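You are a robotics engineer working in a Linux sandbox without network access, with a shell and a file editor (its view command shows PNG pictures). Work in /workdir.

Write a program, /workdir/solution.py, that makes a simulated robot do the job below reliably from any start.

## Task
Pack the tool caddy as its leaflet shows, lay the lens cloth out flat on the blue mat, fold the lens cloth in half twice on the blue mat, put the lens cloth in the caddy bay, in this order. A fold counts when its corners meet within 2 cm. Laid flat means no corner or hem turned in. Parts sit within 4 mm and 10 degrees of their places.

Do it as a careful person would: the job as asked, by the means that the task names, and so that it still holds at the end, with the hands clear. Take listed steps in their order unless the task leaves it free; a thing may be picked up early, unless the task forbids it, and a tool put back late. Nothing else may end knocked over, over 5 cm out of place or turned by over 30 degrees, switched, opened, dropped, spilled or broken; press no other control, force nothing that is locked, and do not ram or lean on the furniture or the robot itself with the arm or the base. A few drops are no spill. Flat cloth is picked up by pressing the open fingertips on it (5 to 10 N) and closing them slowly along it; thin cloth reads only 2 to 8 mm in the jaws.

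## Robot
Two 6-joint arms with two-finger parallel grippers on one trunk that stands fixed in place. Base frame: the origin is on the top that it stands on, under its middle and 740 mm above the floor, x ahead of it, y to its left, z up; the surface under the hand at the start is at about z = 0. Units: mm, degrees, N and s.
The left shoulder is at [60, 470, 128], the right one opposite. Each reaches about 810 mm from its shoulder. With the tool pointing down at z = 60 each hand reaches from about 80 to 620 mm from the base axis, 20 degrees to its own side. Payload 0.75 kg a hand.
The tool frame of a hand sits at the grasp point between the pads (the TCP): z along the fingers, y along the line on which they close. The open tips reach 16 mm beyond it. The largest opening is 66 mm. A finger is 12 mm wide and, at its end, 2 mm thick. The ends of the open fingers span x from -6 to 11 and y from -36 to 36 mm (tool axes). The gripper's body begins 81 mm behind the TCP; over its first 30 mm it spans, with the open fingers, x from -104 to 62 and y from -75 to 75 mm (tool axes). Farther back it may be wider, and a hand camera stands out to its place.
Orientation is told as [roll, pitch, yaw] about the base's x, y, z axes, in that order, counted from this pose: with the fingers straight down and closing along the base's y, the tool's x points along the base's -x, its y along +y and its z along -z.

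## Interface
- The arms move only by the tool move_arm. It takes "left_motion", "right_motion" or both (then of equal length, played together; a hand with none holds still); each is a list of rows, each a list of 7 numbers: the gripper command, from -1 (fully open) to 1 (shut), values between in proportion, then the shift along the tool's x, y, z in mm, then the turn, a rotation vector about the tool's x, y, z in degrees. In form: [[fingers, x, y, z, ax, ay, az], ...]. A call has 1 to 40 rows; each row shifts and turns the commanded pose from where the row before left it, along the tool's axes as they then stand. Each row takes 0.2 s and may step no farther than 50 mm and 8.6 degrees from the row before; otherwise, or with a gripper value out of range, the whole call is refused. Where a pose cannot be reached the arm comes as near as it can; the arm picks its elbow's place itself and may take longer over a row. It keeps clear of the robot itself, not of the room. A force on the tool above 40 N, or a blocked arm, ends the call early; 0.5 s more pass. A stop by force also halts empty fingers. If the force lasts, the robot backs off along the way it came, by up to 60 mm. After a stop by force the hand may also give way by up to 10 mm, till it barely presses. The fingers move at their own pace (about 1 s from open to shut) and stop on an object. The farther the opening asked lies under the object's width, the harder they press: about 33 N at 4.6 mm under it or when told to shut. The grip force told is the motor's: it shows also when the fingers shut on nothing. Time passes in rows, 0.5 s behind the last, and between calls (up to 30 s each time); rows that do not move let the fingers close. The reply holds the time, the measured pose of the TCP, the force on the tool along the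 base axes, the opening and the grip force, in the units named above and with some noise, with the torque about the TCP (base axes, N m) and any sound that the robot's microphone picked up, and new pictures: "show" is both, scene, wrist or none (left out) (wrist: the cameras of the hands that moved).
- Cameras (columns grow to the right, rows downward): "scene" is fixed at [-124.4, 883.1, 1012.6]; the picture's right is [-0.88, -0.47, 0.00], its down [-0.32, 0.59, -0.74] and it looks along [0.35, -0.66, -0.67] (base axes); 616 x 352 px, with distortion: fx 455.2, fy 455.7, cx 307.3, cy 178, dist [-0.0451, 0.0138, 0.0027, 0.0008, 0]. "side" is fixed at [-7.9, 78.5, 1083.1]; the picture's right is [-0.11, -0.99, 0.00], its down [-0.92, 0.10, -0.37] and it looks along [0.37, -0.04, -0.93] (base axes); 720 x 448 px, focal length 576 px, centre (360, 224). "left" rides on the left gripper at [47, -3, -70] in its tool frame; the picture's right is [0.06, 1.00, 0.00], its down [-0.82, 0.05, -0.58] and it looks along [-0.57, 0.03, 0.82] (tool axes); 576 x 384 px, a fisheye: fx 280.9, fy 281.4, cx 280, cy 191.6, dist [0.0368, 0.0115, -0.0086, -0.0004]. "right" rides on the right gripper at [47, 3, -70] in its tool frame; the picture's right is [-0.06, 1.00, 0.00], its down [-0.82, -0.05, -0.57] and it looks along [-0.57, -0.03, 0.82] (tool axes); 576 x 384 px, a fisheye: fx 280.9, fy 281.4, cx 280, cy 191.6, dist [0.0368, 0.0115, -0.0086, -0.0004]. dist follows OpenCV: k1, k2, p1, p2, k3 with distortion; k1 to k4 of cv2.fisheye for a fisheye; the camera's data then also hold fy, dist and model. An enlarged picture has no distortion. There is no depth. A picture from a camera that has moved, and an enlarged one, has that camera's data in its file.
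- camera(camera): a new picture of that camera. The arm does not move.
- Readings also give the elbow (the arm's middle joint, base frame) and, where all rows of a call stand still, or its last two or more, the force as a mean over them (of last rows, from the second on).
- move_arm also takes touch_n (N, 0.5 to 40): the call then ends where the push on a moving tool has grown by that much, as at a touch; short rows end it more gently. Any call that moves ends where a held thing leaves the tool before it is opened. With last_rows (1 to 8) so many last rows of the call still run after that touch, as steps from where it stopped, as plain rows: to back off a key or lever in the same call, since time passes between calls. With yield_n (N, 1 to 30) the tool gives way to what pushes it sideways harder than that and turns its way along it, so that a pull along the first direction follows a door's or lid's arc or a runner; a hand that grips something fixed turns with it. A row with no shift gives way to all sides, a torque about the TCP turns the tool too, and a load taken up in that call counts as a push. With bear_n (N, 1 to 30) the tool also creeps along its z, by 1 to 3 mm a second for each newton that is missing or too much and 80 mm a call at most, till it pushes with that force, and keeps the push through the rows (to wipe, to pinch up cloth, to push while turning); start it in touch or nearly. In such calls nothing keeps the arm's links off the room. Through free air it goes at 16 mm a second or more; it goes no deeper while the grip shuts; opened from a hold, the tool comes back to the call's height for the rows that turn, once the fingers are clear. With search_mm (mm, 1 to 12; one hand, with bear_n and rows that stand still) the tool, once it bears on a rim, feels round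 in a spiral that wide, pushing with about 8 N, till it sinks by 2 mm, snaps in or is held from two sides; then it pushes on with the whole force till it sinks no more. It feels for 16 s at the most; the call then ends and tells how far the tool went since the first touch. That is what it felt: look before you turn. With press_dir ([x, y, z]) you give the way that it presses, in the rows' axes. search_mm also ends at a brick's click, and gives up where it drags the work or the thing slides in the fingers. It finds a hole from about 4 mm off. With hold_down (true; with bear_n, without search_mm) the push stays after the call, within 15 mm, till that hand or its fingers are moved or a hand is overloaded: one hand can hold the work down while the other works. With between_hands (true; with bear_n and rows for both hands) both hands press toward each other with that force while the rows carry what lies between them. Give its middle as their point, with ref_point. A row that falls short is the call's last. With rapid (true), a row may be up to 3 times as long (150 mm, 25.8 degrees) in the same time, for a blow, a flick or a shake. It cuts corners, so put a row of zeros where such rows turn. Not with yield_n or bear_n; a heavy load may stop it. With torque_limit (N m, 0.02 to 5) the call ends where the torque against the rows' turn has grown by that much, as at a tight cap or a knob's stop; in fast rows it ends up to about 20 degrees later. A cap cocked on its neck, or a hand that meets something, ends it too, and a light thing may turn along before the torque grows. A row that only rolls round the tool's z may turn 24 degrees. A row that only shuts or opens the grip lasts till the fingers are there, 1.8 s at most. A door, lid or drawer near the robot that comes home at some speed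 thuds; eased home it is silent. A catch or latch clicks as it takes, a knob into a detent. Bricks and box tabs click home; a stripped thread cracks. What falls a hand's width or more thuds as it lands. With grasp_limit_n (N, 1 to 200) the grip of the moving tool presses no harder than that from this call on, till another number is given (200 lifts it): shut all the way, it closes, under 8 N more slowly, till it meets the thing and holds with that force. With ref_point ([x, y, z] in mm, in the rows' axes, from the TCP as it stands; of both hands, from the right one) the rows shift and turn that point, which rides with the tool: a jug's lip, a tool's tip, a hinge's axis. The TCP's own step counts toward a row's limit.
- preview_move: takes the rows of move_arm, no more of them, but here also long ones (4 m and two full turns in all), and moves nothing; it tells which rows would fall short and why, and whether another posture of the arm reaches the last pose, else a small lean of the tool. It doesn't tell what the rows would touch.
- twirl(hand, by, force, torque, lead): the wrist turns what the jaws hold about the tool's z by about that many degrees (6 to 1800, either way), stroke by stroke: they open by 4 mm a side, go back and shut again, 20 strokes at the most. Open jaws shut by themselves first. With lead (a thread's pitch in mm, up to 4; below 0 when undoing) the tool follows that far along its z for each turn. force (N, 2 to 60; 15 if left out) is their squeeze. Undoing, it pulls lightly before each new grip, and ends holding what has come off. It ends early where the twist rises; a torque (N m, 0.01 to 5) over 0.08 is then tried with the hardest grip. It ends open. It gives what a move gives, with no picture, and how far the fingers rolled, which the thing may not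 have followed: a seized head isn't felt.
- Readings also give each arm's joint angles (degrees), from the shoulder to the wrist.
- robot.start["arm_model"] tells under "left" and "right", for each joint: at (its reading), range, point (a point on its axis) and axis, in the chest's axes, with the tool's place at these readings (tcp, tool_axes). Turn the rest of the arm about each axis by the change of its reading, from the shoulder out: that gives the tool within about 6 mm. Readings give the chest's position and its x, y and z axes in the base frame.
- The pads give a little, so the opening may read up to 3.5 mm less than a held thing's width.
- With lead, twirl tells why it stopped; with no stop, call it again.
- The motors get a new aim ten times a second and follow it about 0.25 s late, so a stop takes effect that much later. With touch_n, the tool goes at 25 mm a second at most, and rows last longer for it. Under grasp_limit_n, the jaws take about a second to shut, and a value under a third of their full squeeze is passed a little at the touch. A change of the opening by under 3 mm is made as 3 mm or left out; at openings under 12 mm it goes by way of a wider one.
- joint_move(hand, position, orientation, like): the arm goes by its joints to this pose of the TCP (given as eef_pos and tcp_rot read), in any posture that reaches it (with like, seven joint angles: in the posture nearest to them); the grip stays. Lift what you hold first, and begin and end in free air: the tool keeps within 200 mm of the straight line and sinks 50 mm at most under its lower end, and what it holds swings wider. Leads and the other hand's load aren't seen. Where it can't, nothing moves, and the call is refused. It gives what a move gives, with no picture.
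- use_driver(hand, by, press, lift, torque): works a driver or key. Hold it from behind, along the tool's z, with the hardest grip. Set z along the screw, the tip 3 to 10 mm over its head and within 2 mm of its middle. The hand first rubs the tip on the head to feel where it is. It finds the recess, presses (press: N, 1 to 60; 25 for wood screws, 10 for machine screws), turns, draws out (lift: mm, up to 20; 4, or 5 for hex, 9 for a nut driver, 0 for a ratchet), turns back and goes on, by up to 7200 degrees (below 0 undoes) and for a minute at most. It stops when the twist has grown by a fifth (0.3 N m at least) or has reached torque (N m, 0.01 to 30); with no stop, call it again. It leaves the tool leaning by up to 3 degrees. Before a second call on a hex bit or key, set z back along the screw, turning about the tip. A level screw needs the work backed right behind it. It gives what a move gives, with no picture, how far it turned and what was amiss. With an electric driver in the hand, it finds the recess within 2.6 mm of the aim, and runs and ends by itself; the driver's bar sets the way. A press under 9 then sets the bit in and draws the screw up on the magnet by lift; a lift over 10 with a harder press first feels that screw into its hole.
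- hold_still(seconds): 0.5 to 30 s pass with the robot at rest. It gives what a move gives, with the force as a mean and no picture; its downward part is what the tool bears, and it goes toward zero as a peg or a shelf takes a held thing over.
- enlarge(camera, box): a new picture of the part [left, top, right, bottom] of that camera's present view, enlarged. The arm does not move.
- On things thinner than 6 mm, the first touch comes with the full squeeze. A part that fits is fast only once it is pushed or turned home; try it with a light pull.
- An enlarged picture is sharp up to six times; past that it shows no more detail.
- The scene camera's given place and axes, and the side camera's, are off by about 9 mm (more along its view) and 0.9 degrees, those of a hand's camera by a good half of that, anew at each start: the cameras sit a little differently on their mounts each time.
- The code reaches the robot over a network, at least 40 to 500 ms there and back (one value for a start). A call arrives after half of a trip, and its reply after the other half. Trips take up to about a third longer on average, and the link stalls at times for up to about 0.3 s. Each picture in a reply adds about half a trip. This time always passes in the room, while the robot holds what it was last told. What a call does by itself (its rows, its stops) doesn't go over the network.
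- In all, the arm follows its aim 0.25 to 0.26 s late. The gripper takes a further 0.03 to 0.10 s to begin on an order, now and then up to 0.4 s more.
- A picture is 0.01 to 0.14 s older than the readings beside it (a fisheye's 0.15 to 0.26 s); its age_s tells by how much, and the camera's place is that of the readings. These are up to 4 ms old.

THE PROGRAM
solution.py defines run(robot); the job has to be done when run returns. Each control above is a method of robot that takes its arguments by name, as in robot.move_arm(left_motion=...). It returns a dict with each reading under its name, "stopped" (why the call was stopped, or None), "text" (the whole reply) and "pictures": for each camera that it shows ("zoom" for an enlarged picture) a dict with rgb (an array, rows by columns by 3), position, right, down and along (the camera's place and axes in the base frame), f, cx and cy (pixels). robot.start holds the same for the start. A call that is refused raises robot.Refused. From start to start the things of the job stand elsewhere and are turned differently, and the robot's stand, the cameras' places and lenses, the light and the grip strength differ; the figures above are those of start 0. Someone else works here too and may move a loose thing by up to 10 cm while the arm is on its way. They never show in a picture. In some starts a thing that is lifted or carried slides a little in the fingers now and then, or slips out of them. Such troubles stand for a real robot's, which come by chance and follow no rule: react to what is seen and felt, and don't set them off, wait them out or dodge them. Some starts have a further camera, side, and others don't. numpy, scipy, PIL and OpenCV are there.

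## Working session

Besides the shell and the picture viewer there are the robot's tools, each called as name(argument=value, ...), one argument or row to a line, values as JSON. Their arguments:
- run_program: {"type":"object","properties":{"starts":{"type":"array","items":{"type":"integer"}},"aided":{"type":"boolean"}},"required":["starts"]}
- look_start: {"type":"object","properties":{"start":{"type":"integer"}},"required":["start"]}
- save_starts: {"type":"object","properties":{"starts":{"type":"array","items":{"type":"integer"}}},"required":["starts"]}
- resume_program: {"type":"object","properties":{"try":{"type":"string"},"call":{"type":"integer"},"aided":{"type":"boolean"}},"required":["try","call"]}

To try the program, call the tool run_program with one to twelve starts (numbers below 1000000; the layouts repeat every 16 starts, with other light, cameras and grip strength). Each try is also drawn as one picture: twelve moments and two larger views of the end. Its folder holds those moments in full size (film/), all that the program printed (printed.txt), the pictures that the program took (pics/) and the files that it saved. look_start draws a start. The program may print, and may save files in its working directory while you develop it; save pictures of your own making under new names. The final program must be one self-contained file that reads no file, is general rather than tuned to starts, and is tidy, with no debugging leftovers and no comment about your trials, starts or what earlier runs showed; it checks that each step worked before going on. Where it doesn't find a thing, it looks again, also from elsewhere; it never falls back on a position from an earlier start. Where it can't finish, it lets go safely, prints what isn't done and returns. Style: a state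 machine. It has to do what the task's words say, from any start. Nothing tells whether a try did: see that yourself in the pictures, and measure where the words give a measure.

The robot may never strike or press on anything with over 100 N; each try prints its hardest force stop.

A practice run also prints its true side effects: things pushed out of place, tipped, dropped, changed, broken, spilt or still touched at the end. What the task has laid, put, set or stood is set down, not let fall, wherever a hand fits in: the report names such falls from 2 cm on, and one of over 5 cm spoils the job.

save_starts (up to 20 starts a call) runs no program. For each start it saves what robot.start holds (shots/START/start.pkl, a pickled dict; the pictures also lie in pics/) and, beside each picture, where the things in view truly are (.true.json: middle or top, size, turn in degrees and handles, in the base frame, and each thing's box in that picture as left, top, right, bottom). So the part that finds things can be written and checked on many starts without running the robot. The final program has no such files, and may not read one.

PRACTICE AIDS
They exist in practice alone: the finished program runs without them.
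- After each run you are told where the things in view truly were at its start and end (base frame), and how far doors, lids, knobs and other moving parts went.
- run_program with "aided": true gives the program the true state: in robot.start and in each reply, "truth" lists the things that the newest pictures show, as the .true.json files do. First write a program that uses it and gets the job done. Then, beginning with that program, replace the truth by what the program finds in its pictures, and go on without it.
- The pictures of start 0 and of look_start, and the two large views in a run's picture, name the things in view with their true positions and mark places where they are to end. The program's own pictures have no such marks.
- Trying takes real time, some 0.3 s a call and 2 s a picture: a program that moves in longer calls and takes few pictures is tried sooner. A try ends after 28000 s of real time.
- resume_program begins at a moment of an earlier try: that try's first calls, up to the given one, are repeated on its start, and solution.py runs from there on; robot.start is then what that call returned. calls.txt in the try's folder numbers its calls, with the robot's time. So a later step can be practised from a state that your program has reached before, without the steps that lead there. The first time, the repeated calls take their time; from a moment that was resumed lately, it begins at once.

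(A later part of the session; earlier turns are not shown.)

```bash
cd /workdir; ls; wc -l src/*.py dev/*.py; ls runs | tail -15
```

```text
aik.py
ba.py
ba2.py
ba3.py
build.py
calls.py
cover.py
crops.py
dev
dry10.py
dryc.py
dryp.py
ed.py
err.py
fake.py
fing.py
fingfit.py
fric.py
fric2.py
fric3.py
fric4.py
geo.py
go.sh
kin.py
lay.py
lib.py
m.py
mont.py
off.py
pdata.py
pic.py
pics
runs
shots
solution.py
src
src_036
start0
t_cal.py
tmp
tune.py
tv.py
z.py
zc.py
   210 src/a_geometry.py
   216 src/b_vision.py
   450 src/c_robot.py
   231 src/d_fixtures.py
   178 src/e_parts.py
   111 src/f_workplace.py
   450 src/g_packing.py
   116 src/h_outline.py
   321 src/i_hands.py
   414 src/j_cloth.py
    26 src/k_main.py
    50 dev/cal1.py
    21 dev/cl1.py
   102 dev/cl10.py
    15 dev/cl2.py
    23 dev/cl3.py
    26 dev/cl4.py
    63 dev/cl5.py
    77 dev/cl6.py
    81 dev/cl7.py
    84 dev/cl8.py
    20 dev/cl9.py
    58 dev/cloth.py
    22 dev/e4b.py
    35 dev/exp.py
     1 dev/from.py
    89 dev/full.py
     1 dev/layouts.py
    48 dev/log.py
     2 dev/p1.py
    28 dev/packlog.py
    80 dev/plan.py
    10 dev/probe.py
     1 dev/why.py
    39 dev/x1.py
    76 dev/x2.py
    72 dev/x3.py
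     5 dev/x4.py
    15 dev/x5.py
     9 dev/x6.py
     4 dev/x7.py
    33 dev/x8.py
  3913 total
036_start41
036_start42
036_start43
037_start44
037_start45
037_start46
037_start47
037_start48
037_start49
037_start50
037_start51
037_start52
037_start53
037_start54
037_start55
```

```bash
cd /workdir; cat src/j_cloth.py
```

```text
# ---------------------------------------------------------------- the cloth

class Cloth:
    """The states that lay the cloth out on the mat, fold it twice, and put it in the bay."""

    NEAR_HEM, RIGHT_HEM, FOLDED_HEM = -144.0, -128.0, -25.0     # places on the mat
    DRAPING = ((145, 250), (195, 205), (285, 140))      # x and z of the hands, from where the cloth hangs clear of the caddy
    DRAG = 62.0             # how far the laid cloth is drawn along to smooth it
    FETCHED_HEM = -55.0     # heading of the left hem when the cloth lies between the caddy and the arm's foot
    # How far ahead of the free corners, and to their left, a hem is laid: it springs back, and the carry draws it back.
    FIRST_OVERSHOOT, SECOND_OVERSHOOT = (12.0, 2.0), (1.0, 2.0)

    def __init__(self, place, packing):
        self.place, self.packing = place, packing
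        self.left, self.right = place.left, place.right
        self.hands = self.outline = self.pinches = None
        self.tries = Counter()

    def attempt(self, what, most, complaint):
        self.tries[what] += 1
        if self.tries[what] > most:
            raise Failed(complaint)

    def on_mat(self, x, y, z=MAT_TOP):
        return apply(self.place.mat, (x, y, z))

    @property
    def ahead(self):
        """Heading of the mat's sides that run away from the robot."""
        return yaw_of(self.place.mat)

    # ------------------------------------------------------------ looking

    def trace(self, pictures, middle, reach, height, cell=1.25):
        solids = [self.packing.fixed[-1]] + self.packing.bodies() if height < BAY_FLOOR else self.packing.bodies()
        return Outline(pictures, middle, reach, height, solids, cell)

    def overview(self, middle, height, size=CLOTH, enough=0.98):
        """Looks at the cloth from above with the nearer hand, until all of its outline has been seen."""
        place = self.place
        on_mat = middle[1] > place.caddy[1, 3] + CADDY_HALF[1]
        arm = self.left if on_mat else self.right
        place.make_room(arm, middle)
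        arm.set_opening(WIDEST)
        pictures = []
        for distance, ahead in ((170 + size, -28), (130 + size, -18), (80 + size, -8), (50 + size, 6)):
            poses = [gaze(middle, distance, self.ahead + yaw, ahead, slant=30) for yaw in (0, 90, -90, 180)]
            for pose in sorted(poses, key=lambda pose: abs(arm.twist(pose) - arm.joints[5])):
                if not arm.reaches(pose) or hand_gap(pose, WIDEST, place.furniture) < 20:
                    continue
                picture = place.view(arm, pose)
                if on_mat:
                    yellow = blurred(picture.colours["yellow"], 3)
                    place.locator.mat(picture, lambda points: sample(yellow, picture.project(points)) > 0.05)
                pictures.append(picture)
                self.outline = self.trace(pictures, middle, size / 2 + 110, height)
                if self.outline.area > 4000 and (self.outline.in_view > enough or len(pictures) > 2):
                    return self.outline
        raise Failed("the cloth is not where it was put")

    # ------------------------------------------------------------ taking hold

    def take(self):
        """Makes the pinches, each a little deeper if it misses. Tells whether all hands hold the cloth."""
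        hands = self.hands
        for number in range(3):
            empty = {arm: pinch for arm, pinch in self.pinches.items() if arm not in hands.holding}
            if not empty:
                break
            pictures = hands.reach({arm: pinch.station(lift=HOVER) for arm, pinch in empty.items()})
            for arm, pinch in empty.items():
                close = self.trace([pictures[arm]], pinch.anchor, 90, self.outline.height)
                pinch = pinch.fitted(close, number)
                if pinch is None:
                    return False
                empty[arm] = self.pinches[arm] = pinch
            hands.pinch(empty)
        return len(hands.holding) == len(self.pinches)

    def put_back(self):
        """Lets the cloth go where it was taken."""
        self.hands.lead({arm: [pinch.station(1.0, 6), pinch.station(0.0, 6), pinch.station(0.0, HOVER)]
                         for arm, pinch in self.pinches.items()}, 12)
        self.hands.withdraw()

    @property
    def facing(self):
        """The sides with which the hands' cameras face each other while they carry a hem ahead of the cloth."""
        return {self.left: 1, self.right: -1}

    @property
    def pinching(self):
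        return {arm: pinch.stations for arm, pinch in self.pinches.items()}

    # ------------------------------------------------------------ laying out

    def find(self):
        """Looks over the table for the cloth."""
        place = self.place
        beside_mat = block((-200, 200), (MAT_HALF + 15, 500), (0, 12), 500).placed(place.mat)
        walls = [solid.placed(place.caddy) for solid in ROUND_BAY]
        self.hands = Hands(place, place.furniture + walls + [beside_mat], self.packing.bodies())
        self.right.set_opening(WIDEST)
        pictures = []
        for (x, y), yaw, ahead in self.packing.SURVEY[2:]:
            pictures.append(place.view(self.right, gaze((x, y, 0), 330, yaw, ahead)))
            outline = self.trace(pictures, (350, place.right_edge + 350), 420, LAYER, cell=4.0)
            if outline.area > 12000 and outline.in_view > 0.6:
                self.overview(outline.middle, LAYER, enough=0.9)
                return self.fetch
        raise Failed("the cloth was not found")

    def fetch(self):
        """Slides the cloth by its left hem round the arm's foot, until the left hand reaches that hem's near corner."""
        self.attempt("fetch", 4, "the cloth could not be brought within reach of both hands")
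        place, hands, arm = self.place, self.hands, self.right
        foot = arm.shoulder * (1, 1, 0)
        corner = self.outline.corner(-25, -1)
        spots = (np.array([length, -22, 0]) for length in range(45, 200, 5))
        spot = next(spot for spot in spots if np.linalg.norm(apply(corner.pose, spot) - foot) > 190 + 10 * self.tries["fetch"])
        gate = apply(place.caddy, (-CADDY_HALF[0], -CADDY_HALF[1], 0))
        y = self.left.shoulder[1] - 622
        goal = upright(gate[0] - max(50, (y - gate[1] + 12) / np.tan(np.radians(-self.FETCHED_HEM))), y, self.FETCHED_HEM, LAYER)
        start, entry = apply(corner.pose, spot), apply(goal, spot + (95, -12, 0))
        between = (start + entry) / 2 - foot
        route = [(start, yaw_of(corner.pose)), (apply(goal, spot), self.FETCHED_HEM)]
        if start[1] < entry[1]:
            route[1:1] = [(foot + between * max(1, 195 / np.linalg.norm(between)), (route[0][1] + self.FETCHED_HEM) / 2),
                          (entry, self.FETCHED_HEM)]
        track = [Station(at_height(point, LAYER), way, opening=44, firm=True) for point, way in route]
        if hands.plan({arm: track}) is None:
            raise Failed("the cloth's hem is out of reach")
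        hands.slide(arm, track)
        self.overview(apply(goal, (130, -30, 0)), LAYER, enough=0.95)
        return self.lift

    def draping(self, gap):
        """Tracks that hang the cloth in front of the mat by a hem held that wide, and begin to draw it onto the mat."""
        left = min(self.on_mat(0, self.RIGHT_HEM + CLOTH - self.left_stub)[1], self.right.shoulder[1] + 545 + gap)
        return {arm: [Station(np.array([x, y, z]), self.ways[arm]) for x, z in self.DRAPING]
                for arm, y in ((self.left, left), (self.right, left - gap))}

    def stretch(self):
        """Hangs the cloth in front of the mat and draws the held hem straight. Tells how far apart the hands hold it."""
        wanted = gap = min(apart(*(pinch.middle for pinch in self.pinches.values())), CLOTH - 30) - 4
        self.hands.lead(first(self.draping(gap)), 22, look=True)
        while wanted < CLOTH - 22 and wanted - gap < 4:
            wanted += 8
            self.hands.lead(first(self.draping(wanted)), shifts={arm: np.zeros(3) for arm in self.pinches})
            gap = apart(self.left.tip, self.right.tip)
        return gap - 3

    def rising(self, hem):
        """Tracks that lift the fetched hem, which runs along that heading, and turn it across the robot's front."""
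        self.ways = {arm: self.ahead + pinch.way - hem - 90 for arm, pinch in self.pinches.items()}
        gap = min(apart(*(pinch.middle for pinch in self.pinches.values())), CLOTH - 30) - 4
        middle = np.array([self.DRAPING[0][0] + 20, self.left.shoulder[1] - 660, self.DRAPING[0][1]])
        return {arm: [Station(at_height(pinch.middle + (0, 15, 0), 70), pinch.way),
                      Station(middle + self.facing[arm] * gap / 2 * along(100), self.ways[arm] + 10, most_lean=24)]
                for arm, pinch in self.pinches.items()}

    def lift(self):
        """Takes the left hem by its near corner and as far along as the right hand can, and lifts the cloth."""
        self.attempt("lift", 9, "the cloth could not be picked up")
        hands, outline = self.hands, self.outline
        near, far = (at_height(outline.corner(self.FETCHED_HEM + turned, side).point, LAYER / 2)
                     for turned, side in ((-85, 1), (-70, -1)))
        hem = heading(far - near)
        left = Pinch.on_top(outline, near, -163)
        if left is None or hands.plan({self.left: left.stations}, sides=self.facing) is None:
            return self.fetch
        for share, skew in itertools.product((1.0, 0.85, 0.7)[:1 + self.tries["free hem"]], (0, 20, -20)):
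            self.pinches = {self.left: left, self.right: Pinch.on_top(outline, near + share * (far - near), hem - 90 + skew)}
            if self.pinches[self.right] and hands.plan(joined(self.pinching, self.rising(hem)), sides=self.facing) is not None:
                break
        else:
            self.tries["free hem"] += 1
            hands.nudge(outline.inside(far - 25 * along(hem), 30 + 10 * self.tries["free hem"]), 45 * along(hem - 100))
            return self.look_again
        if not self.take():
            self.put_back()
            return self.look_again
        self.left_stub = (self.pinches[self.left].middle - near) @ along(hem)
        hands.lead(self.rising(hem), 26, look=True)
        return self.lay

    def look_again(self):
        self.overview(self.outline.middle, LAYER, enough=0.95)
        return self.lift

    def laying(self, gap):
        """Tracks that lay the held hem down backward, short of its place; and tracks that then press on it,
        draw the gathered cloth out with the outer fingers, and pull the hem straight and along to its place."""
        down, flat = self.draping(gap), {}
        for arm, pinch in self.pinches.items():
            way, y = self.ways[arm], down[arm][0].point[1]
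            end = np.array([self.on_mat(self.NEAR_HEM + CLOTH - 24, 0)[0], y, MAT_TOP + LAYER / 2]) + 16 * along(way)
            pinch = replace(pinch, anchor=end - (self.DRAG, 0, 0), way=way)
            down[arm] += [Station(at_height(pinch.anchor + (ahead, 0, 0), z), way, most_lean=24)
                          for ahead, z in ((-10, 88), (34, 54), (28, 34), (8, 16))]
            flat[arm] = [replace(pinch.station(share), most_lean=24) for share in np.linspace(1, 0, 8)]
            flat[arm] += [replace(flat[arm][-1], point=pinch.middle + (self.DRAG * share, 5 * self.facing[arm], 0),
                                  most_lean=24 + 16 * share ** 2) for share in np.linspace(0, 1, 12)]
        return down, flat

    def lay(self):
        """Lays the hanging cloth out on the mat, and draws it flat."""
        hands = self.hands
        if hands.plan(joined(*self.laying(CLOTH - 50)), sides=self.facing) is None:
            raise Failed("the mat is out of reach")
        down, flat = self.laying(self.stretch())
        hands.lead(down, 22, look=True)
        hands.wipe(flat, 8.0)
        hands.withdraw()
        return self.inspect

    def inspect(self):
        """Checks that the cloth lies flat: it covers its whole square, right into the corners."""
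        outline = self.overview(self.on_mat(self.NEAR_HEM + CLOTH / 2, self.RIGHT_HEM + CLOTH / 2), MAT_TOP + LAYER / 2)
        self.shape = square, half = outline.rectangle((CLOTH / 2 + 1, CLOTH / 2 + 1))
        rim = apply(square, level(np.vstack([rectangle(half, 4.0)[0], grid((-1, 1), (-1, 1)) * half]), 0))
        self.flaw = rim[outline.depth(rim).argmin()]
        self.lacking = -float(outline.depth(self.flaw))
        lenience = self.tries["turn over"] + self.tries["smooth"] / 2
        if self.lacking < 11 + lenience and outline.area > (0.995 - 0.005 * lenience) * CLOTH ** 2:
            return self.fold_once
        return self.smooth if self.lacking < 25 and self.tries["smooth"] < 3 else self.turn_over

    def smooth(self):
        """Draws the hem out where it falls short of the square, or strokes a turned corner open."""
        self.tries["smooth"] += 1
        outline, square = self.outline, self.shape[0]
        edge = outline.points[np.linalg.norm(outline.points - self.flaw, axis=1).argmin()]
        x, y = np.sign(apply(inverse(square), self.flaw)[:2])
        corner = outline.corner(yaw_of(square) + 90 * (1 + x), x * y, edge)
        blunt = corner is not None and corner.missing > 6 and apart(corner.point, self.flaw) < 25
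        if blunt and self.tries["smooth"] % 2:
            self.hands.smooth(Stroke(at_height(corner.point, MAT_TOP), heading(corner.point - edge), 1))
        else:
            self.hands.nudge(outline.inside(edge, 9), (self.flaw - edge) * (1 + 2 / self.lacking))
        return self.inspect

    def draw_left(self, ahead):
        """Draws the cloth away from the caddy by its left hem, that far from the near corner."""
        self.attempt("draw left", 5, "the cloth's hem is out of reach")
        place = self.on_mat(self.NEAR_HEM + ahead, self.RIGHT_HEM + CLOTH + 8 * self.tries["draw left"])
        corner = self.outline.corner(self.ahead, -1)
        start = self.outline.inside(corner.inward(ahead, 0), 14)
        self.hands.nudge(start, (place - corner.inward(ahead, 0)) * (1, 1, 0))
        return self.inspect

    def turn_over(self):
        """Takes the near hem, which trailed and so lies clean, and lays the cloth out again on its other face."""
        hands, outline = self.hands, self.outline
        corners = {self.left: outline.corner(self.ahead, -1), self.right: outline.corner(self.ahead, 1)}
        way = heading(corners[self.left].point - corners[self.right].point) - 90
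        self.pinches = {arm: Pinch.at_edge(at_height(corner.point, MAT_TOP), way, 28, 12 * corner.side, 1.5)
                        for arm, corner in corners.items()}
        self.ways, self.left_stub = dict.fromkeys(corners, self.ahead), 12
        rising = {arm: [Station(at_height(pinch.anchor - 10 * along(way), 70), way)] for arm, pinch in self.pinches.items()}
        far = {arm: self.on_mat(self.NEAR_HEM + CLOTH, self.RIGHT_HEM + CLOTH * (arm is self.left)) for arm in corners}
        over = self.landing(self.pinches, far, 1, (10, 0))[0]
        if hands.plan(joined(self.pinching, rising, self.draping(CLOTH - 28), over)) is None:
            return self.draw_left(0)
        self.attempt("turn over", 5, "the cloth could not be laid out flat")
        self.tries["smooth"] = 0
        if not self.take():
            self.put_back()
            return self.inspect
        hands.lead(rising, 16)
        draping = self.draping(self.stretch())
        self.pinches = {arm: replace(pinch, anchor=draping[arm][0].point, way=self.ahead) for arm, pinch in self.pinches.items()}
        far[self.right] = far[self.left] - along(self.ahead + 90) * (apart(*(pinch.anchor for pinch in self.pinches.values())) + 24)
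        over = self.landing(self.pinches, far, 1, (10, 0))[0]
        hands.lead(joined(draping, first(over, 2)), 22)
        self.lay_on(far, 1, (10, 0))
        return self.inspect

    # ------------------------------------------------------------ folding

    def landing(self, pinches, corners, layers, overshoot):
        """Tracks that lay the pinched hem onto the free corners and let it go, and strokes that smooth its ends."""
        way = next(iter(pinches.values())).way
        way += wrap(heading(np.subtract(*corners.values())) + 90 - way, 180)
        width = np.linalg.norm(np.subtract(*(pinch.anchor for pinch in pinches.values())))
        width += sum(abs(pinch.aside) for pinch in pinches.values())
        hem = upright(*np.mean(list(corners.values()), 0)[:2], way) @ upright(*overshoot)
        low, roll = 7 + 2 * layers, 3 * layers
        steps_on = ((-90, 85, roll, 0), (-58, 64, roll, 0), (-20, low + 19, roll, 0), (0, low, roll, 0),
                    (11, low, 20, 22), (16, low + 5, 20, 28), (16, HOVER, 10, 28))
        tracks, strokes = {}, []
        for arm, pinch in pinches.items():
            across, held = pinch.aside - np.sign(pinch.aside) * width / 2, pinch.depth + pinch.draw / 2
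            tracks[arm] = [Station(apply(hem, (ahead - held, across, z)), way, *fingers, most_lean=28)
                           for ahead, z, *fingers in steps_on]
            strokes.append(Stroke(apply(hem, (0, across, MAT_TOP)), way, layers))
        return tracks, strokes

    def lay_on(self, corners, layers, overshoot):
        """Lays the hem that the hands carry onto the free corners, and smooths it there."""
        hands = self.hands
        tracks, strokes = self.landing(self.pinches, corners, layers, overshoot)
        hands.lead({arm: track[2:4] for arm, track in tracks.items()}, 14, look=True)
        hands.lead({arm: track[4:] for arm, track in tracks.items()}, 8, look=True)
        hands.withdraw()
        for stroke in strokes:
            hands.smooth(stroke)
        hands.withdraw()

    def fold_once(self):
        """Takes the right hem by its corners, draws the cloth toward the caddy, and folds it over to the left."""
        self.attempt("fold once", 4, "the cloth could not be folded")
        hands, outline = self.hands, self.outline
        way = yaw_of(outline.rectangle((CLOTH / 2, CLOTH / 2))[0]) + 90
        choices = []
        for arms in itertools.permutations((self.left, self.right)):
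            pinches, free, pull = {}, {}, {}
            for arm, side in zip(arms, (-1, 1)):
                pinch = pinches[arm] = Pinch.at_edge(at_height(outline.corner(way, side).point, MAT_TOP), way, 28, 12 * side, 1.5)
                corner = outline.corner(way + 180, -side).point
                drag = along(way) * ((self.on_mat(0, self.FOLDED_HEM) - corner) @ along(self.ahead + 90))
                free[arm] = corner + drag
                places = (pinch.anchor - 10 * along(way), 55), (pinch.anchor + drag + 22 * along(way), 90)
                pull[arm] = [Station(at_height(point, z), way) for point, z in places]
            tracks = joined({arm: pinch.stations for arm, pinch in pinches.items()}, pull,
                            self.landing(pinches, free, 2, (20, 0))[0])
            choices.append((tracks, pinches, free, pull))
        number = hands.plan(*(choice[0] for choice in choices))
        if number is None:
            return self.draw_left(CLOTH / 2)
        _, self.pinches, self.under, pull = choices[number]
        if not self.take():
            self.put_back()
            return self.inspect
        over = self.landing(self.pinches, self.under, 2, self.FIRST_OVERSHOOT)[0]
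        hands.lead(joined(pull, first(over, 2)), 16, look=True)
        for arm, pinch in self.pinches.items():
            close = self.trace([self.place.look(arm)], self.under[arm], 100, outline.height)
            seen = close.corner(way + 180, -np.sign(pinch.aside), self.under[arm])
            if seen is not None and seen.missing < 8 and np.linalg.norm(seen.point - self.under[arm]) < 40:
                self.under[arm] = seen.point
        self.lay_on(self.under, 2, self.FIRST_OVERSHOOT)
        return self.check_first_fold

    def check_first_fold(self):
        outline = self.overview(self.on_mat(self.NEAR_HEM + CLOTH / 2, self.FOLDED_HEM - CLOTH / 4), MAT_TOP + LAYER)
        self.shape = outline.rectangle((CLOTH / 2, CLOTH / 4), give=10)
        return self.fold_twice

    def fold_twice(self):
        """Takes both layers at the far end and folds them over to the near end."""
        self.attempt("fold twice", 4, "the cloth could not be folded a second time")
        hands, outline = self.hands, self.outline
        way = yaw_of(self.shape[0]) + 180
        corners = {arm: at_height(outline.corner(way, side).point, MAT_TOP) for arm, side in self.facing.items()}
        self.under = {arm: outline.corner(way + 180, -side).point for arm, side in self.facing.items()}
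        for stack in (2.7, 1.5, 0.3):
            self.pinches = {self.left: Pinch.at_edge(corners[self.left], way, 25, 18, 4.0, 7),
                            self.right: Pinch.at_edge(corners[self.right], way, 28, -12, stack)}
            rising = {arm: [Station(at_height(pinch.anchor + ahead * along(way), z), way, 10) for ahead, z in ((22, 40), (60, 74))]
                      for arm, pinch in self.pinches.items()}
            over = self.landing(self.pinches, self.under, 4, self.SECOND_OVERSHOOT)[0]
            if hands.plan(joined(self.pinching, rising, over)) is not None:
                break
        else:
            raise Failed("the folded cloth's far end is out of reach")
        if not self.take():
            self.put_back()
            return self.check_first_fold
        hands.lead(first(rising), 16, look=True)
        hands.lead(joined({arm: track[1:] for arm, track in rising.items()}, first(over, 2)), 16)
        self.lay_on(self.under, 4, self.SECOND_OVERSHOOT)
        return self.check_second_fold

    def check_second_fold(self):
        middle = self.on_mat(self.NEAR_HEM + CLOTH / 4, self.FOLDED_HEM - CLOTH / 4)
        self.shape = self.overview(middle, MAT_TOP + 2 * LAYER, CLOTH / 2).rectangle((CLOTH / 4, CLOTH / 4), give=10)
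        return self.stow

    # ------------------------------------------------------------ putting away

    def stow(self):
        """Takes the packet by its last fold, which holds all layers, and draws it over the caddy's wall into the bay."""
        self.attempt("stow", 4, "the cloth could not be put in the bay")
        place, hands, arm = self.place, self.hands, self.right
        packet, _ = self.shape
        way = yaw_of(packet) + 180
        spine = self.outline.edge(packet[:3, 3], packet[:3, 0])
        pinch = Pinch.at_edge(at_height(spine, MAT_TOP), way, 16, 0, 5.5)
        self.pinches = {arm: pinch}
        wall = apply(place.caddy, (BAY_MIDDLE[0], CADDY_HALF[1], 0))
        end = apply(place.caddy, (BAY_MIDDLE[0], -52, 0))
        route = ((pinch.anchor + (65, -8, 0), 5, 22), (wall + (-12, 69, 0), 18, 30), (wall + (26, 24, 0), 34, 46),
                 (wall + (28, -26, 0), 56, 52), (wall + (15, -86, 0), 79, 46), (end + (8, 35, 0), 87, 34), (end, 92, 18))
        drag = {arm: [Station(at_height(point, z), way - turned, 18, most_lean=max(0, 45 - turned / 2))
                      for point, turned, z in route]}
        letting_go = {arm: [replace(drag[arm][-1], opening=26), replace(drag[arm][-1], point=at_height(end, 70), opening=26)]}
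        if hands.plan(joined(self.pinching, {arm: drag[arm][:-2]})) is None:
            raise Failed("the folded cloth is out of reach")
        place.park(self.left)
        if not self.take():
            self.put_back()
            return self.check_second_fold
        hands.lead(drag, 15, look=True)
        hands.lead(letting_go, 15)
        hands.withdraw()
        return self.check_bay

    def check_bay(self):
        self.overview(apply(self.place.caddy, (*BAY_MIDDLE, 0)), BAY_FLOOR + 2 * LAYER, CLOTH / 2)
        self.place.park(self.right)
        return None
```

```bash
cd /workdir; cat src/i_hands.py
```

```text
# ---------------------------------------------------------------- handling the cloth

def along(angle):
    """Level unit vector of a heading."""
    return about_z(angle)[:, 0]


def at_height(point, height):
    return np.array([point[0], point[1], height], float)


@dataclass
class Station:
    """A place for the middle of the fingertips, and the height of their lowest corner."""

    point: np.ndarray
    way: float                  # heading of the line on which the fingers close
    roll: float = 0.0           # of the fingers toward that heading
    opening: float = 0.0
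    firm: bool = False          # the hand may not tilt any further to get there
    most_lean: float = 90.0
    lean_cost: float = 1.0

    def raised(self, height):
        return replace(self, point=self.point + height * UP)


def joined(*parts):
    """Tracks made of the given pieces, one after the other."""
    return {arm: [station for part in parts for station in part[arm]] for arm in parts[0]}


def first(tracks, count=1):
    return {arm: track[:count] for arm, track in tracks.items()}


@dataclass
class Hold:
    """How a hand holds the cloth: to which side of the closing line its camera looks, and its lean that way."""

    arm: Arm
    side: int
    lean: float

    def pose(self, station):
        yaw = station.way + 90 * self.side
        outward = unit(((station.point - self.arm.shoulder) @ about_z(yaw))[:2])
        lean = np.clip(self.lean, -station.most_lean, station.most_lean)
        for extra in range(0, 1 if station.firm else 41, 2):
            pose = fingers_at(station.point, yaw, lean + 0.6 * extra * outward[0],
                              extra * outward[1] - self.side * station.roll, station.opening)
            if self.arm.at_ease(pose):
                break
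        return pose


@dataclass
class Pinch:
    """The inner finger presses on the cloth and stays; the outer one sweeps the cloth up against it."""

    anchor: np.ndarray          # under the inner finger, at the height of the outer one
    way: float                  # heading from the outer finger to the inner one
    width: float
    depth: float                # of the anchor from the cloth's edge
    aside: float = 0.0          # how far to the left of a corner it lies, if it is near one
    stack: float = 0.0          # how much higher the inner finger lies
    draw: float = 0.0           # how far the inner finger first draws the upper layer back from the edge

    @classmethod
    def at_edge(cls, point, way, depth, aside, stack, draw=0.0):
        """The pinch that begins with the outer finger beside the cloth, so that it gathers all layers."""
        return cls(point + about_z(way) @ (depth, aside, 0), way, depth + draw + 9 + 3 * (not aside), depth, aside, stack, draw)

    @classmethod
    def on_top(cls, outline, near, way, reach=60):
        """The pinch nearest to a point at which both fingertips come down on the cloth; None if there is none."""
        middles, half = near + level(grid(span(reach, 2), span(reach, 2)), 0), 16 * along(way)
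        middles = middles[np.minimum(outline.depth(middles - half), outline.depth(middles + half)) > 9]
        if not len(middles):
            return None
        return cls(middles[np.linalg.norm(middles - near, axis=1).argmin()] + half, way, 32.0, 41.0)

    @property
    def middle(self):
        return self.anchor - along(self.way) * self.width / 2

    def margins(self, outline):
        """The depth and the place aside that this pinch has on an outline."""
        inward, left = along(self.way), along(self.way + 90)
        depth = (self.anchor - outline.edge(self.anchor, -inward)) @ inward
        if not self.aside:
            return np.array([depth, 0.0])
        middle = self.anchor - inward * min(self.width, depth) / 2
        return np.array([depth, (middle - outline.edge(middle, -np.sign(self.aside) * left)) @ left])

    def fitted(self, outline, misses=0):
        """The same pinch on a new outline, deeper after misses; None if the cloth is no longer about there."""
        if not self.stack:
            inward = unit((outline.middle - self.middle) * (1, 1, 0))
            return self.on_top(outline, self.middle + 5 * bool(misses) * inward, self.way, 20)
        deeper = 4 * bool(misses)
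        pinch = replace(self, anchor=self.anchor + np.sign(self.aside) * 8 * along(self.way + 90),
                        width=self.width + deeper, depth=self.depth + deeper)
        for _ in range(3):
            if outline.depth(pinch.anchor) < 0:
                return None
            shift = (pinch.depth, pinch.aside) - pinch.margins(outline)
            pinch = replace(pinch, anchor=pinch.anchor + about_z(self.way)[:, :2] @ shift)
        return pinch if np.linalg.norm(pinch.anchor - self.anchor) < 30 else None

    def station(self, share=0.0, lift=0.0):
        """The fingers when they have closed by a share of the way."""
        width = self.width * (1 - share)
        slope = self.stack / max(width, 15.0)
        middle = self.anchor - along(self.way) * width / 2 * np.sqrt(1 - slope ** 2)
        return Station(middle + lift * UP, self.way, np.degrees(np.arcsin(slope)), width, firm=True,
                       lean_cost=8 if self.draw else 1)

    def shifted(self, inward):
        return replace(self, anchor=self.anchor + inward * along(self.way))

    @property
    def closing(self):
        """The stations from the first touch until the fingers are shut."""
        drawing = [self.shifted(by).station() for by in np.arange(0, self.draw, 2.5)]
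        shares = np.linspace(0, 1, int(self.width / 4.5) + 1)
        return drawing + [self.shifted(self.draw).station(share) for share in shares]

    @property
    def lifted(self):
        """The shut fingers just off the table."""
        return self.shifted(self.draw if self.stack else -self.width / 2).station(1.0, 16)

    @property
    def stations(self):
        return [self.station(), self.station(1.0), self.station(lift=HOVER)]


@dataclass
class Stroke:
    """One fingertip holds the upper layer down; the other slides away from it and smooths that layer."""

    end: np.ndarray             # where the cloth's edge is to lie, at the height of what it lies on
    way: float
    layers: int

    def station(self, width, lift=0.0):
        slope = 0.3 * LAYER * self.layers / max(width, 20.0)
        middle = self.end + along(self.way) * (10 - WIDEST + width / 2) + (0.55 * LAYER * self.layers + lift) * UP
        return Station(middle, self.way, np.degrees(np.arcsin(slope)), width, firm=True)

    @property
    def stations(self):
        return [self.station(12, HOVER), self.station(12), self.station(WIDEST), self.station(WIDEST, HOVER)]


HOVER = 45.0


def arm_gap(first, second):
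    """Least distance between two arms, each given as (arm, tool pose, opening)."""
    forearms = []
    for arm, pose, _ in (first, second):
        joints = arm.calibration.joints(arm.side, pose)
        way = (about_z(joints[0]) @ about_y(joints[1] + joints[2]))[:, 2]
        forearms.append(pose[:3, 3] - HAND_LENGTH * pose[:3, 2] - np.linspace(0, FOREARM, 11)[:, None] * way)
    solids = [hand_solids(pose, opening) for _, pose, opening in (first, second)]
    return min(clearance(hand_points(*first[1:]), solids[1]), clearance(forearms[0], solids[1]) - 32,
               clearance(forearms[1], solids[0]) - 32,
               np.linalg.norm(forearms[0][:, None] - forearms[1], axis=2).min() - 64)


class Hands:
    """Plans and plays what one hand, or both together, do with the cloth.

    A track is a list of stations; the tracks of both hands are equally long.
    """

    def __init__(self, place, large, small):
        self.place, self.large, self.small = place, large, small
        self.holds = {}

    def _options(self, arm, track, sides):
        """The holds with which an arm reaches all of a track, with their cost and poses."""
        for side, lean in itertools.product(sides, span(40, 4)):
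            hold, poses = Hold(arm, side, lean), []
            for station in track:
                poses.append(hold.pose(station))
                if not arm.at_ease(poses[-1]):
                    break
            else:
                twists = [arm.twist(pose) for pose in poses]
                if np.abs(twists).max() < 163 and np.abs(np.diff(twists)).max() < 100:
                    tilt = max(180 - tilt_of(pose) for pose in poses)
                    yield track[0].lean_cost * lean ** 2 + tilt ** 2 / 2 + abs(twists[0]), hold, poses

    def _room(self, arm, track, poses):
        return min(min(hand_gap(pose, station.opening, self.large, self.small) + 6, arm.foot_gap(pose, station.opening),
                       apply(pose, HAND_POINTS)[:, 2].min() - 4) for station, pose in zip(track, poses))

    def plan(self, *choices, sides=None):
        """Chooses the easiest holds for any of some sets of tracks, and tells for which; None if there are none."""
        plans = [(sum(option[0] for option in options), number, options) for number, tracks in enumerate(choices)
                 for options in itertools.product(*(self._options(arm, track, (sides[arm],) if sides else (1, -1))
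                                                    for arm, track in tracks.items()))]
        plans.sort(key=lambda plan: plan[0])
        room = {}
        for margin in (18, 12, 7):
            for _, number, options in plans:
                tracks = choices[number]
                for _, hold, poses in options:
                    if id(hold) not in room:
                        room[id(hold)] = self._room(hold.arm, tracks[hold.arm], poses)
                if min(room[id(hold)] for _, hold, _ in options) < margin:
                    continue
                moments = zip(*([(hold.arm, pose, station.opening) for station, pose in zip(tracks[hold.arm], poses)]
                                for _, hold, poses in options))
                if len(options) == 1 or all(arm_gap(*moment) > margin for moment in moments):
                    self.holds = {hold.arm: hold for _, hold, _ in options}
                    return number
        return None

    def lead(self, tracks, pace=18.0, shifts=None, **options):
        """Leads the hands along their tracks; where they press on something, shifted, and one row to a station."""
        paths = {arm: [arm.pose] for arm in tracks}
        grips = {arm: [arm.grip] for arm in tracks}
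        for stations in zip(*tracks.values()):
            goals = {arm: (moved(self.holds[arm].pose(station), shifts[arm] if shifts else 0),
                           1 - 2 * station.opening / WIDEST) for arm, station in zip(tracks, stations)}
            count = 1 if shifts else max(max(len(arm.line(paths[arm][-1], pose, pace)), int(abs(grip - grips[arm][-1]) / 0.4))
                                         for arm, (pose, grip) in goals.items())
            for arm, (pose, grip) in goals.items():
                paths[arm] += arm.line(paths[arm][-1], pose, pace, count=count)
                grips[arm] += np.linspace(grips[arm][-1], grip, count + 1)[1:].tolist()
        return self.place.follow({arm: path[1:] for arm, path in paths.items()}, free=not shifts,
                                 grips={arm: values[1:] for arm, values in grips.items()}, **options)

    def reach(self, stations):
        """Brings the hands to stations above the cloth, and gives the picture of each."""
        for arm, station in stations.items():
            pose = self.holds[arm].pose(station)
            arm.set_opening(station.opening)
            if np.linalg.norm(step_between(arm.pose, pose)) > 100:
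                back = unit((arm.shoulder - station.point) * (1, 1, 0)) * 50 * (len(stations) > 1)
                self.place.travel(arm, arm.eased(moved(pose, back + 50 * UP)))
        self.lead({arm: [station] for arm, station in stations.items()}, 25, look=True)
        return {arm: self.place.look(arm) for arm in stations}

    def choose(self, track):
        """The nearest hand that can follow a track alone, with the other one out of its way; None if neither can."""
        place = self.place
        for arm in sorted((place.left, place.right), key=lambda arm: np.linalg.norm(arm.tip - track[0].point)):
            if self.plan({arm: track}) is not None:
                place.make_room(arm, track[0].point)
                return arm
        return None

    def slide(self, arm, track):
        """Presses the fingertips on the cloth, and draws it along with them."""
        self.reach({arm: track[0].raised(HOVER)})
        self.lead({arm: [track[0].raised(2)]}, 10)
        path = arm.through([self.holds[arm].pose(station) for station in track[1:]], 10)
        self.place.follow({arm: [arm.pose] * 6 + path}, free=False, look=True, bear_n=4, press_dir=(-arm.pose[2, :3]).tolist())
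        arm.lose_aim()
        self.place.move(arm, raised(arm.pose, HOVER), pace=10, free=False)

    def nudge(self, start, shift):
        """Draws a point of the upper layer along with shut fingers."""
        for shoulder in (self.place.left.shoulder, self.place.right.shoulder):
            track = [Station(point, heading(start - shoulder) + 90, firm=True) for point in (start, start + shift)]
            arm = self.choose(track)
            if arm:
                return self.slide(arm, track)

    def press(self, tracks, force):
        """Presses the fingertips on the cloth. Gives the shift with which each hand's command keeps that up."""
        self.lead({arm: [station.raised(6)] for arm, (station,) in tracks.items()}, 10)
        self.lead(tracks, shifts={arm: -(1 + 3 / arm.stiffness) * UP for arm in tracks})
        shifts = {arm: (arm.pose - self.holds[arm].pose(station))[:3, 3] - max(4.0, force / arm.stiffness) * UP
                  for arm, (station,) in tracks.items()}
        self.lead(tracks, shifts=shifts)
        return shifts

    def pinch(self, pinches):
        """Gathers the cloth between the fingers and lifts it a little."""
        shifts = self.press({arm: [pinch.station()] for arm, pinch in pinches.items()}, 9.0)
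        if any(pinch.stack for pinch in pinches.values()):
            count = max(len(pinch.closing) for pinch in pinches.values())
            self.lead({arm: ([pinch.station()] * count + pinch.closing)[-count:] for arm, pinch in pinches.items()},
                      shifts=shifts)
        else:
            self.place.grip(list(pinches), 0, rows=7)
        self.lead({arm: [pinch.lifted] for arm, pinch in pinches.items()}, 8, look=True)

    def wipe(self, tracks, force):
        """Presses the fingertips on the cloth, leads them along their tracks there, and lifts them."""
        self.lead(tracks, shifts=self.press(first(tracks), force))
        self.lead({arm: [track[-1].raised(HOVER)] for arm, track in tracks.items()}, 9, look=True)

    def smooth(self, stroke):
        """Plays a stroke, if a hand can get there."""
        arm = self.choose(stroke.stations)
        if arm:
            self.reach({arm: stroke.station(12).raised(HOVER)})
            self.wipe({arm: [stroke.station(width) for width in np.linspace(12, WIDEST, 13)]}, 6.0)

    @property
    def holding(self):
        """The hands that have cloth between their shut fingers."""
        return [arm for arm in self.holds if arm.grip > 0.9 and 0.9 < arm.opening < 12]

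    def withdraw(self):
        """Lifts the hands and takes them apart."""
        paths = {}
        for arm in self.holds:
            up = arm.eased(raised(arm.pose, max(10.0, 120 - arm.pose[2, 3])))
            back = arm.eased(moved(up, unit((arm.shoulder - up[:3, 3]) * (1, 1, 0)) * 50 + 20 * UP))
            paths[arm] = arm.line(arm.pose, up, 0, count=4) + arm.line(up, back, 0, count=2)
        self.place.follow(paths)
```

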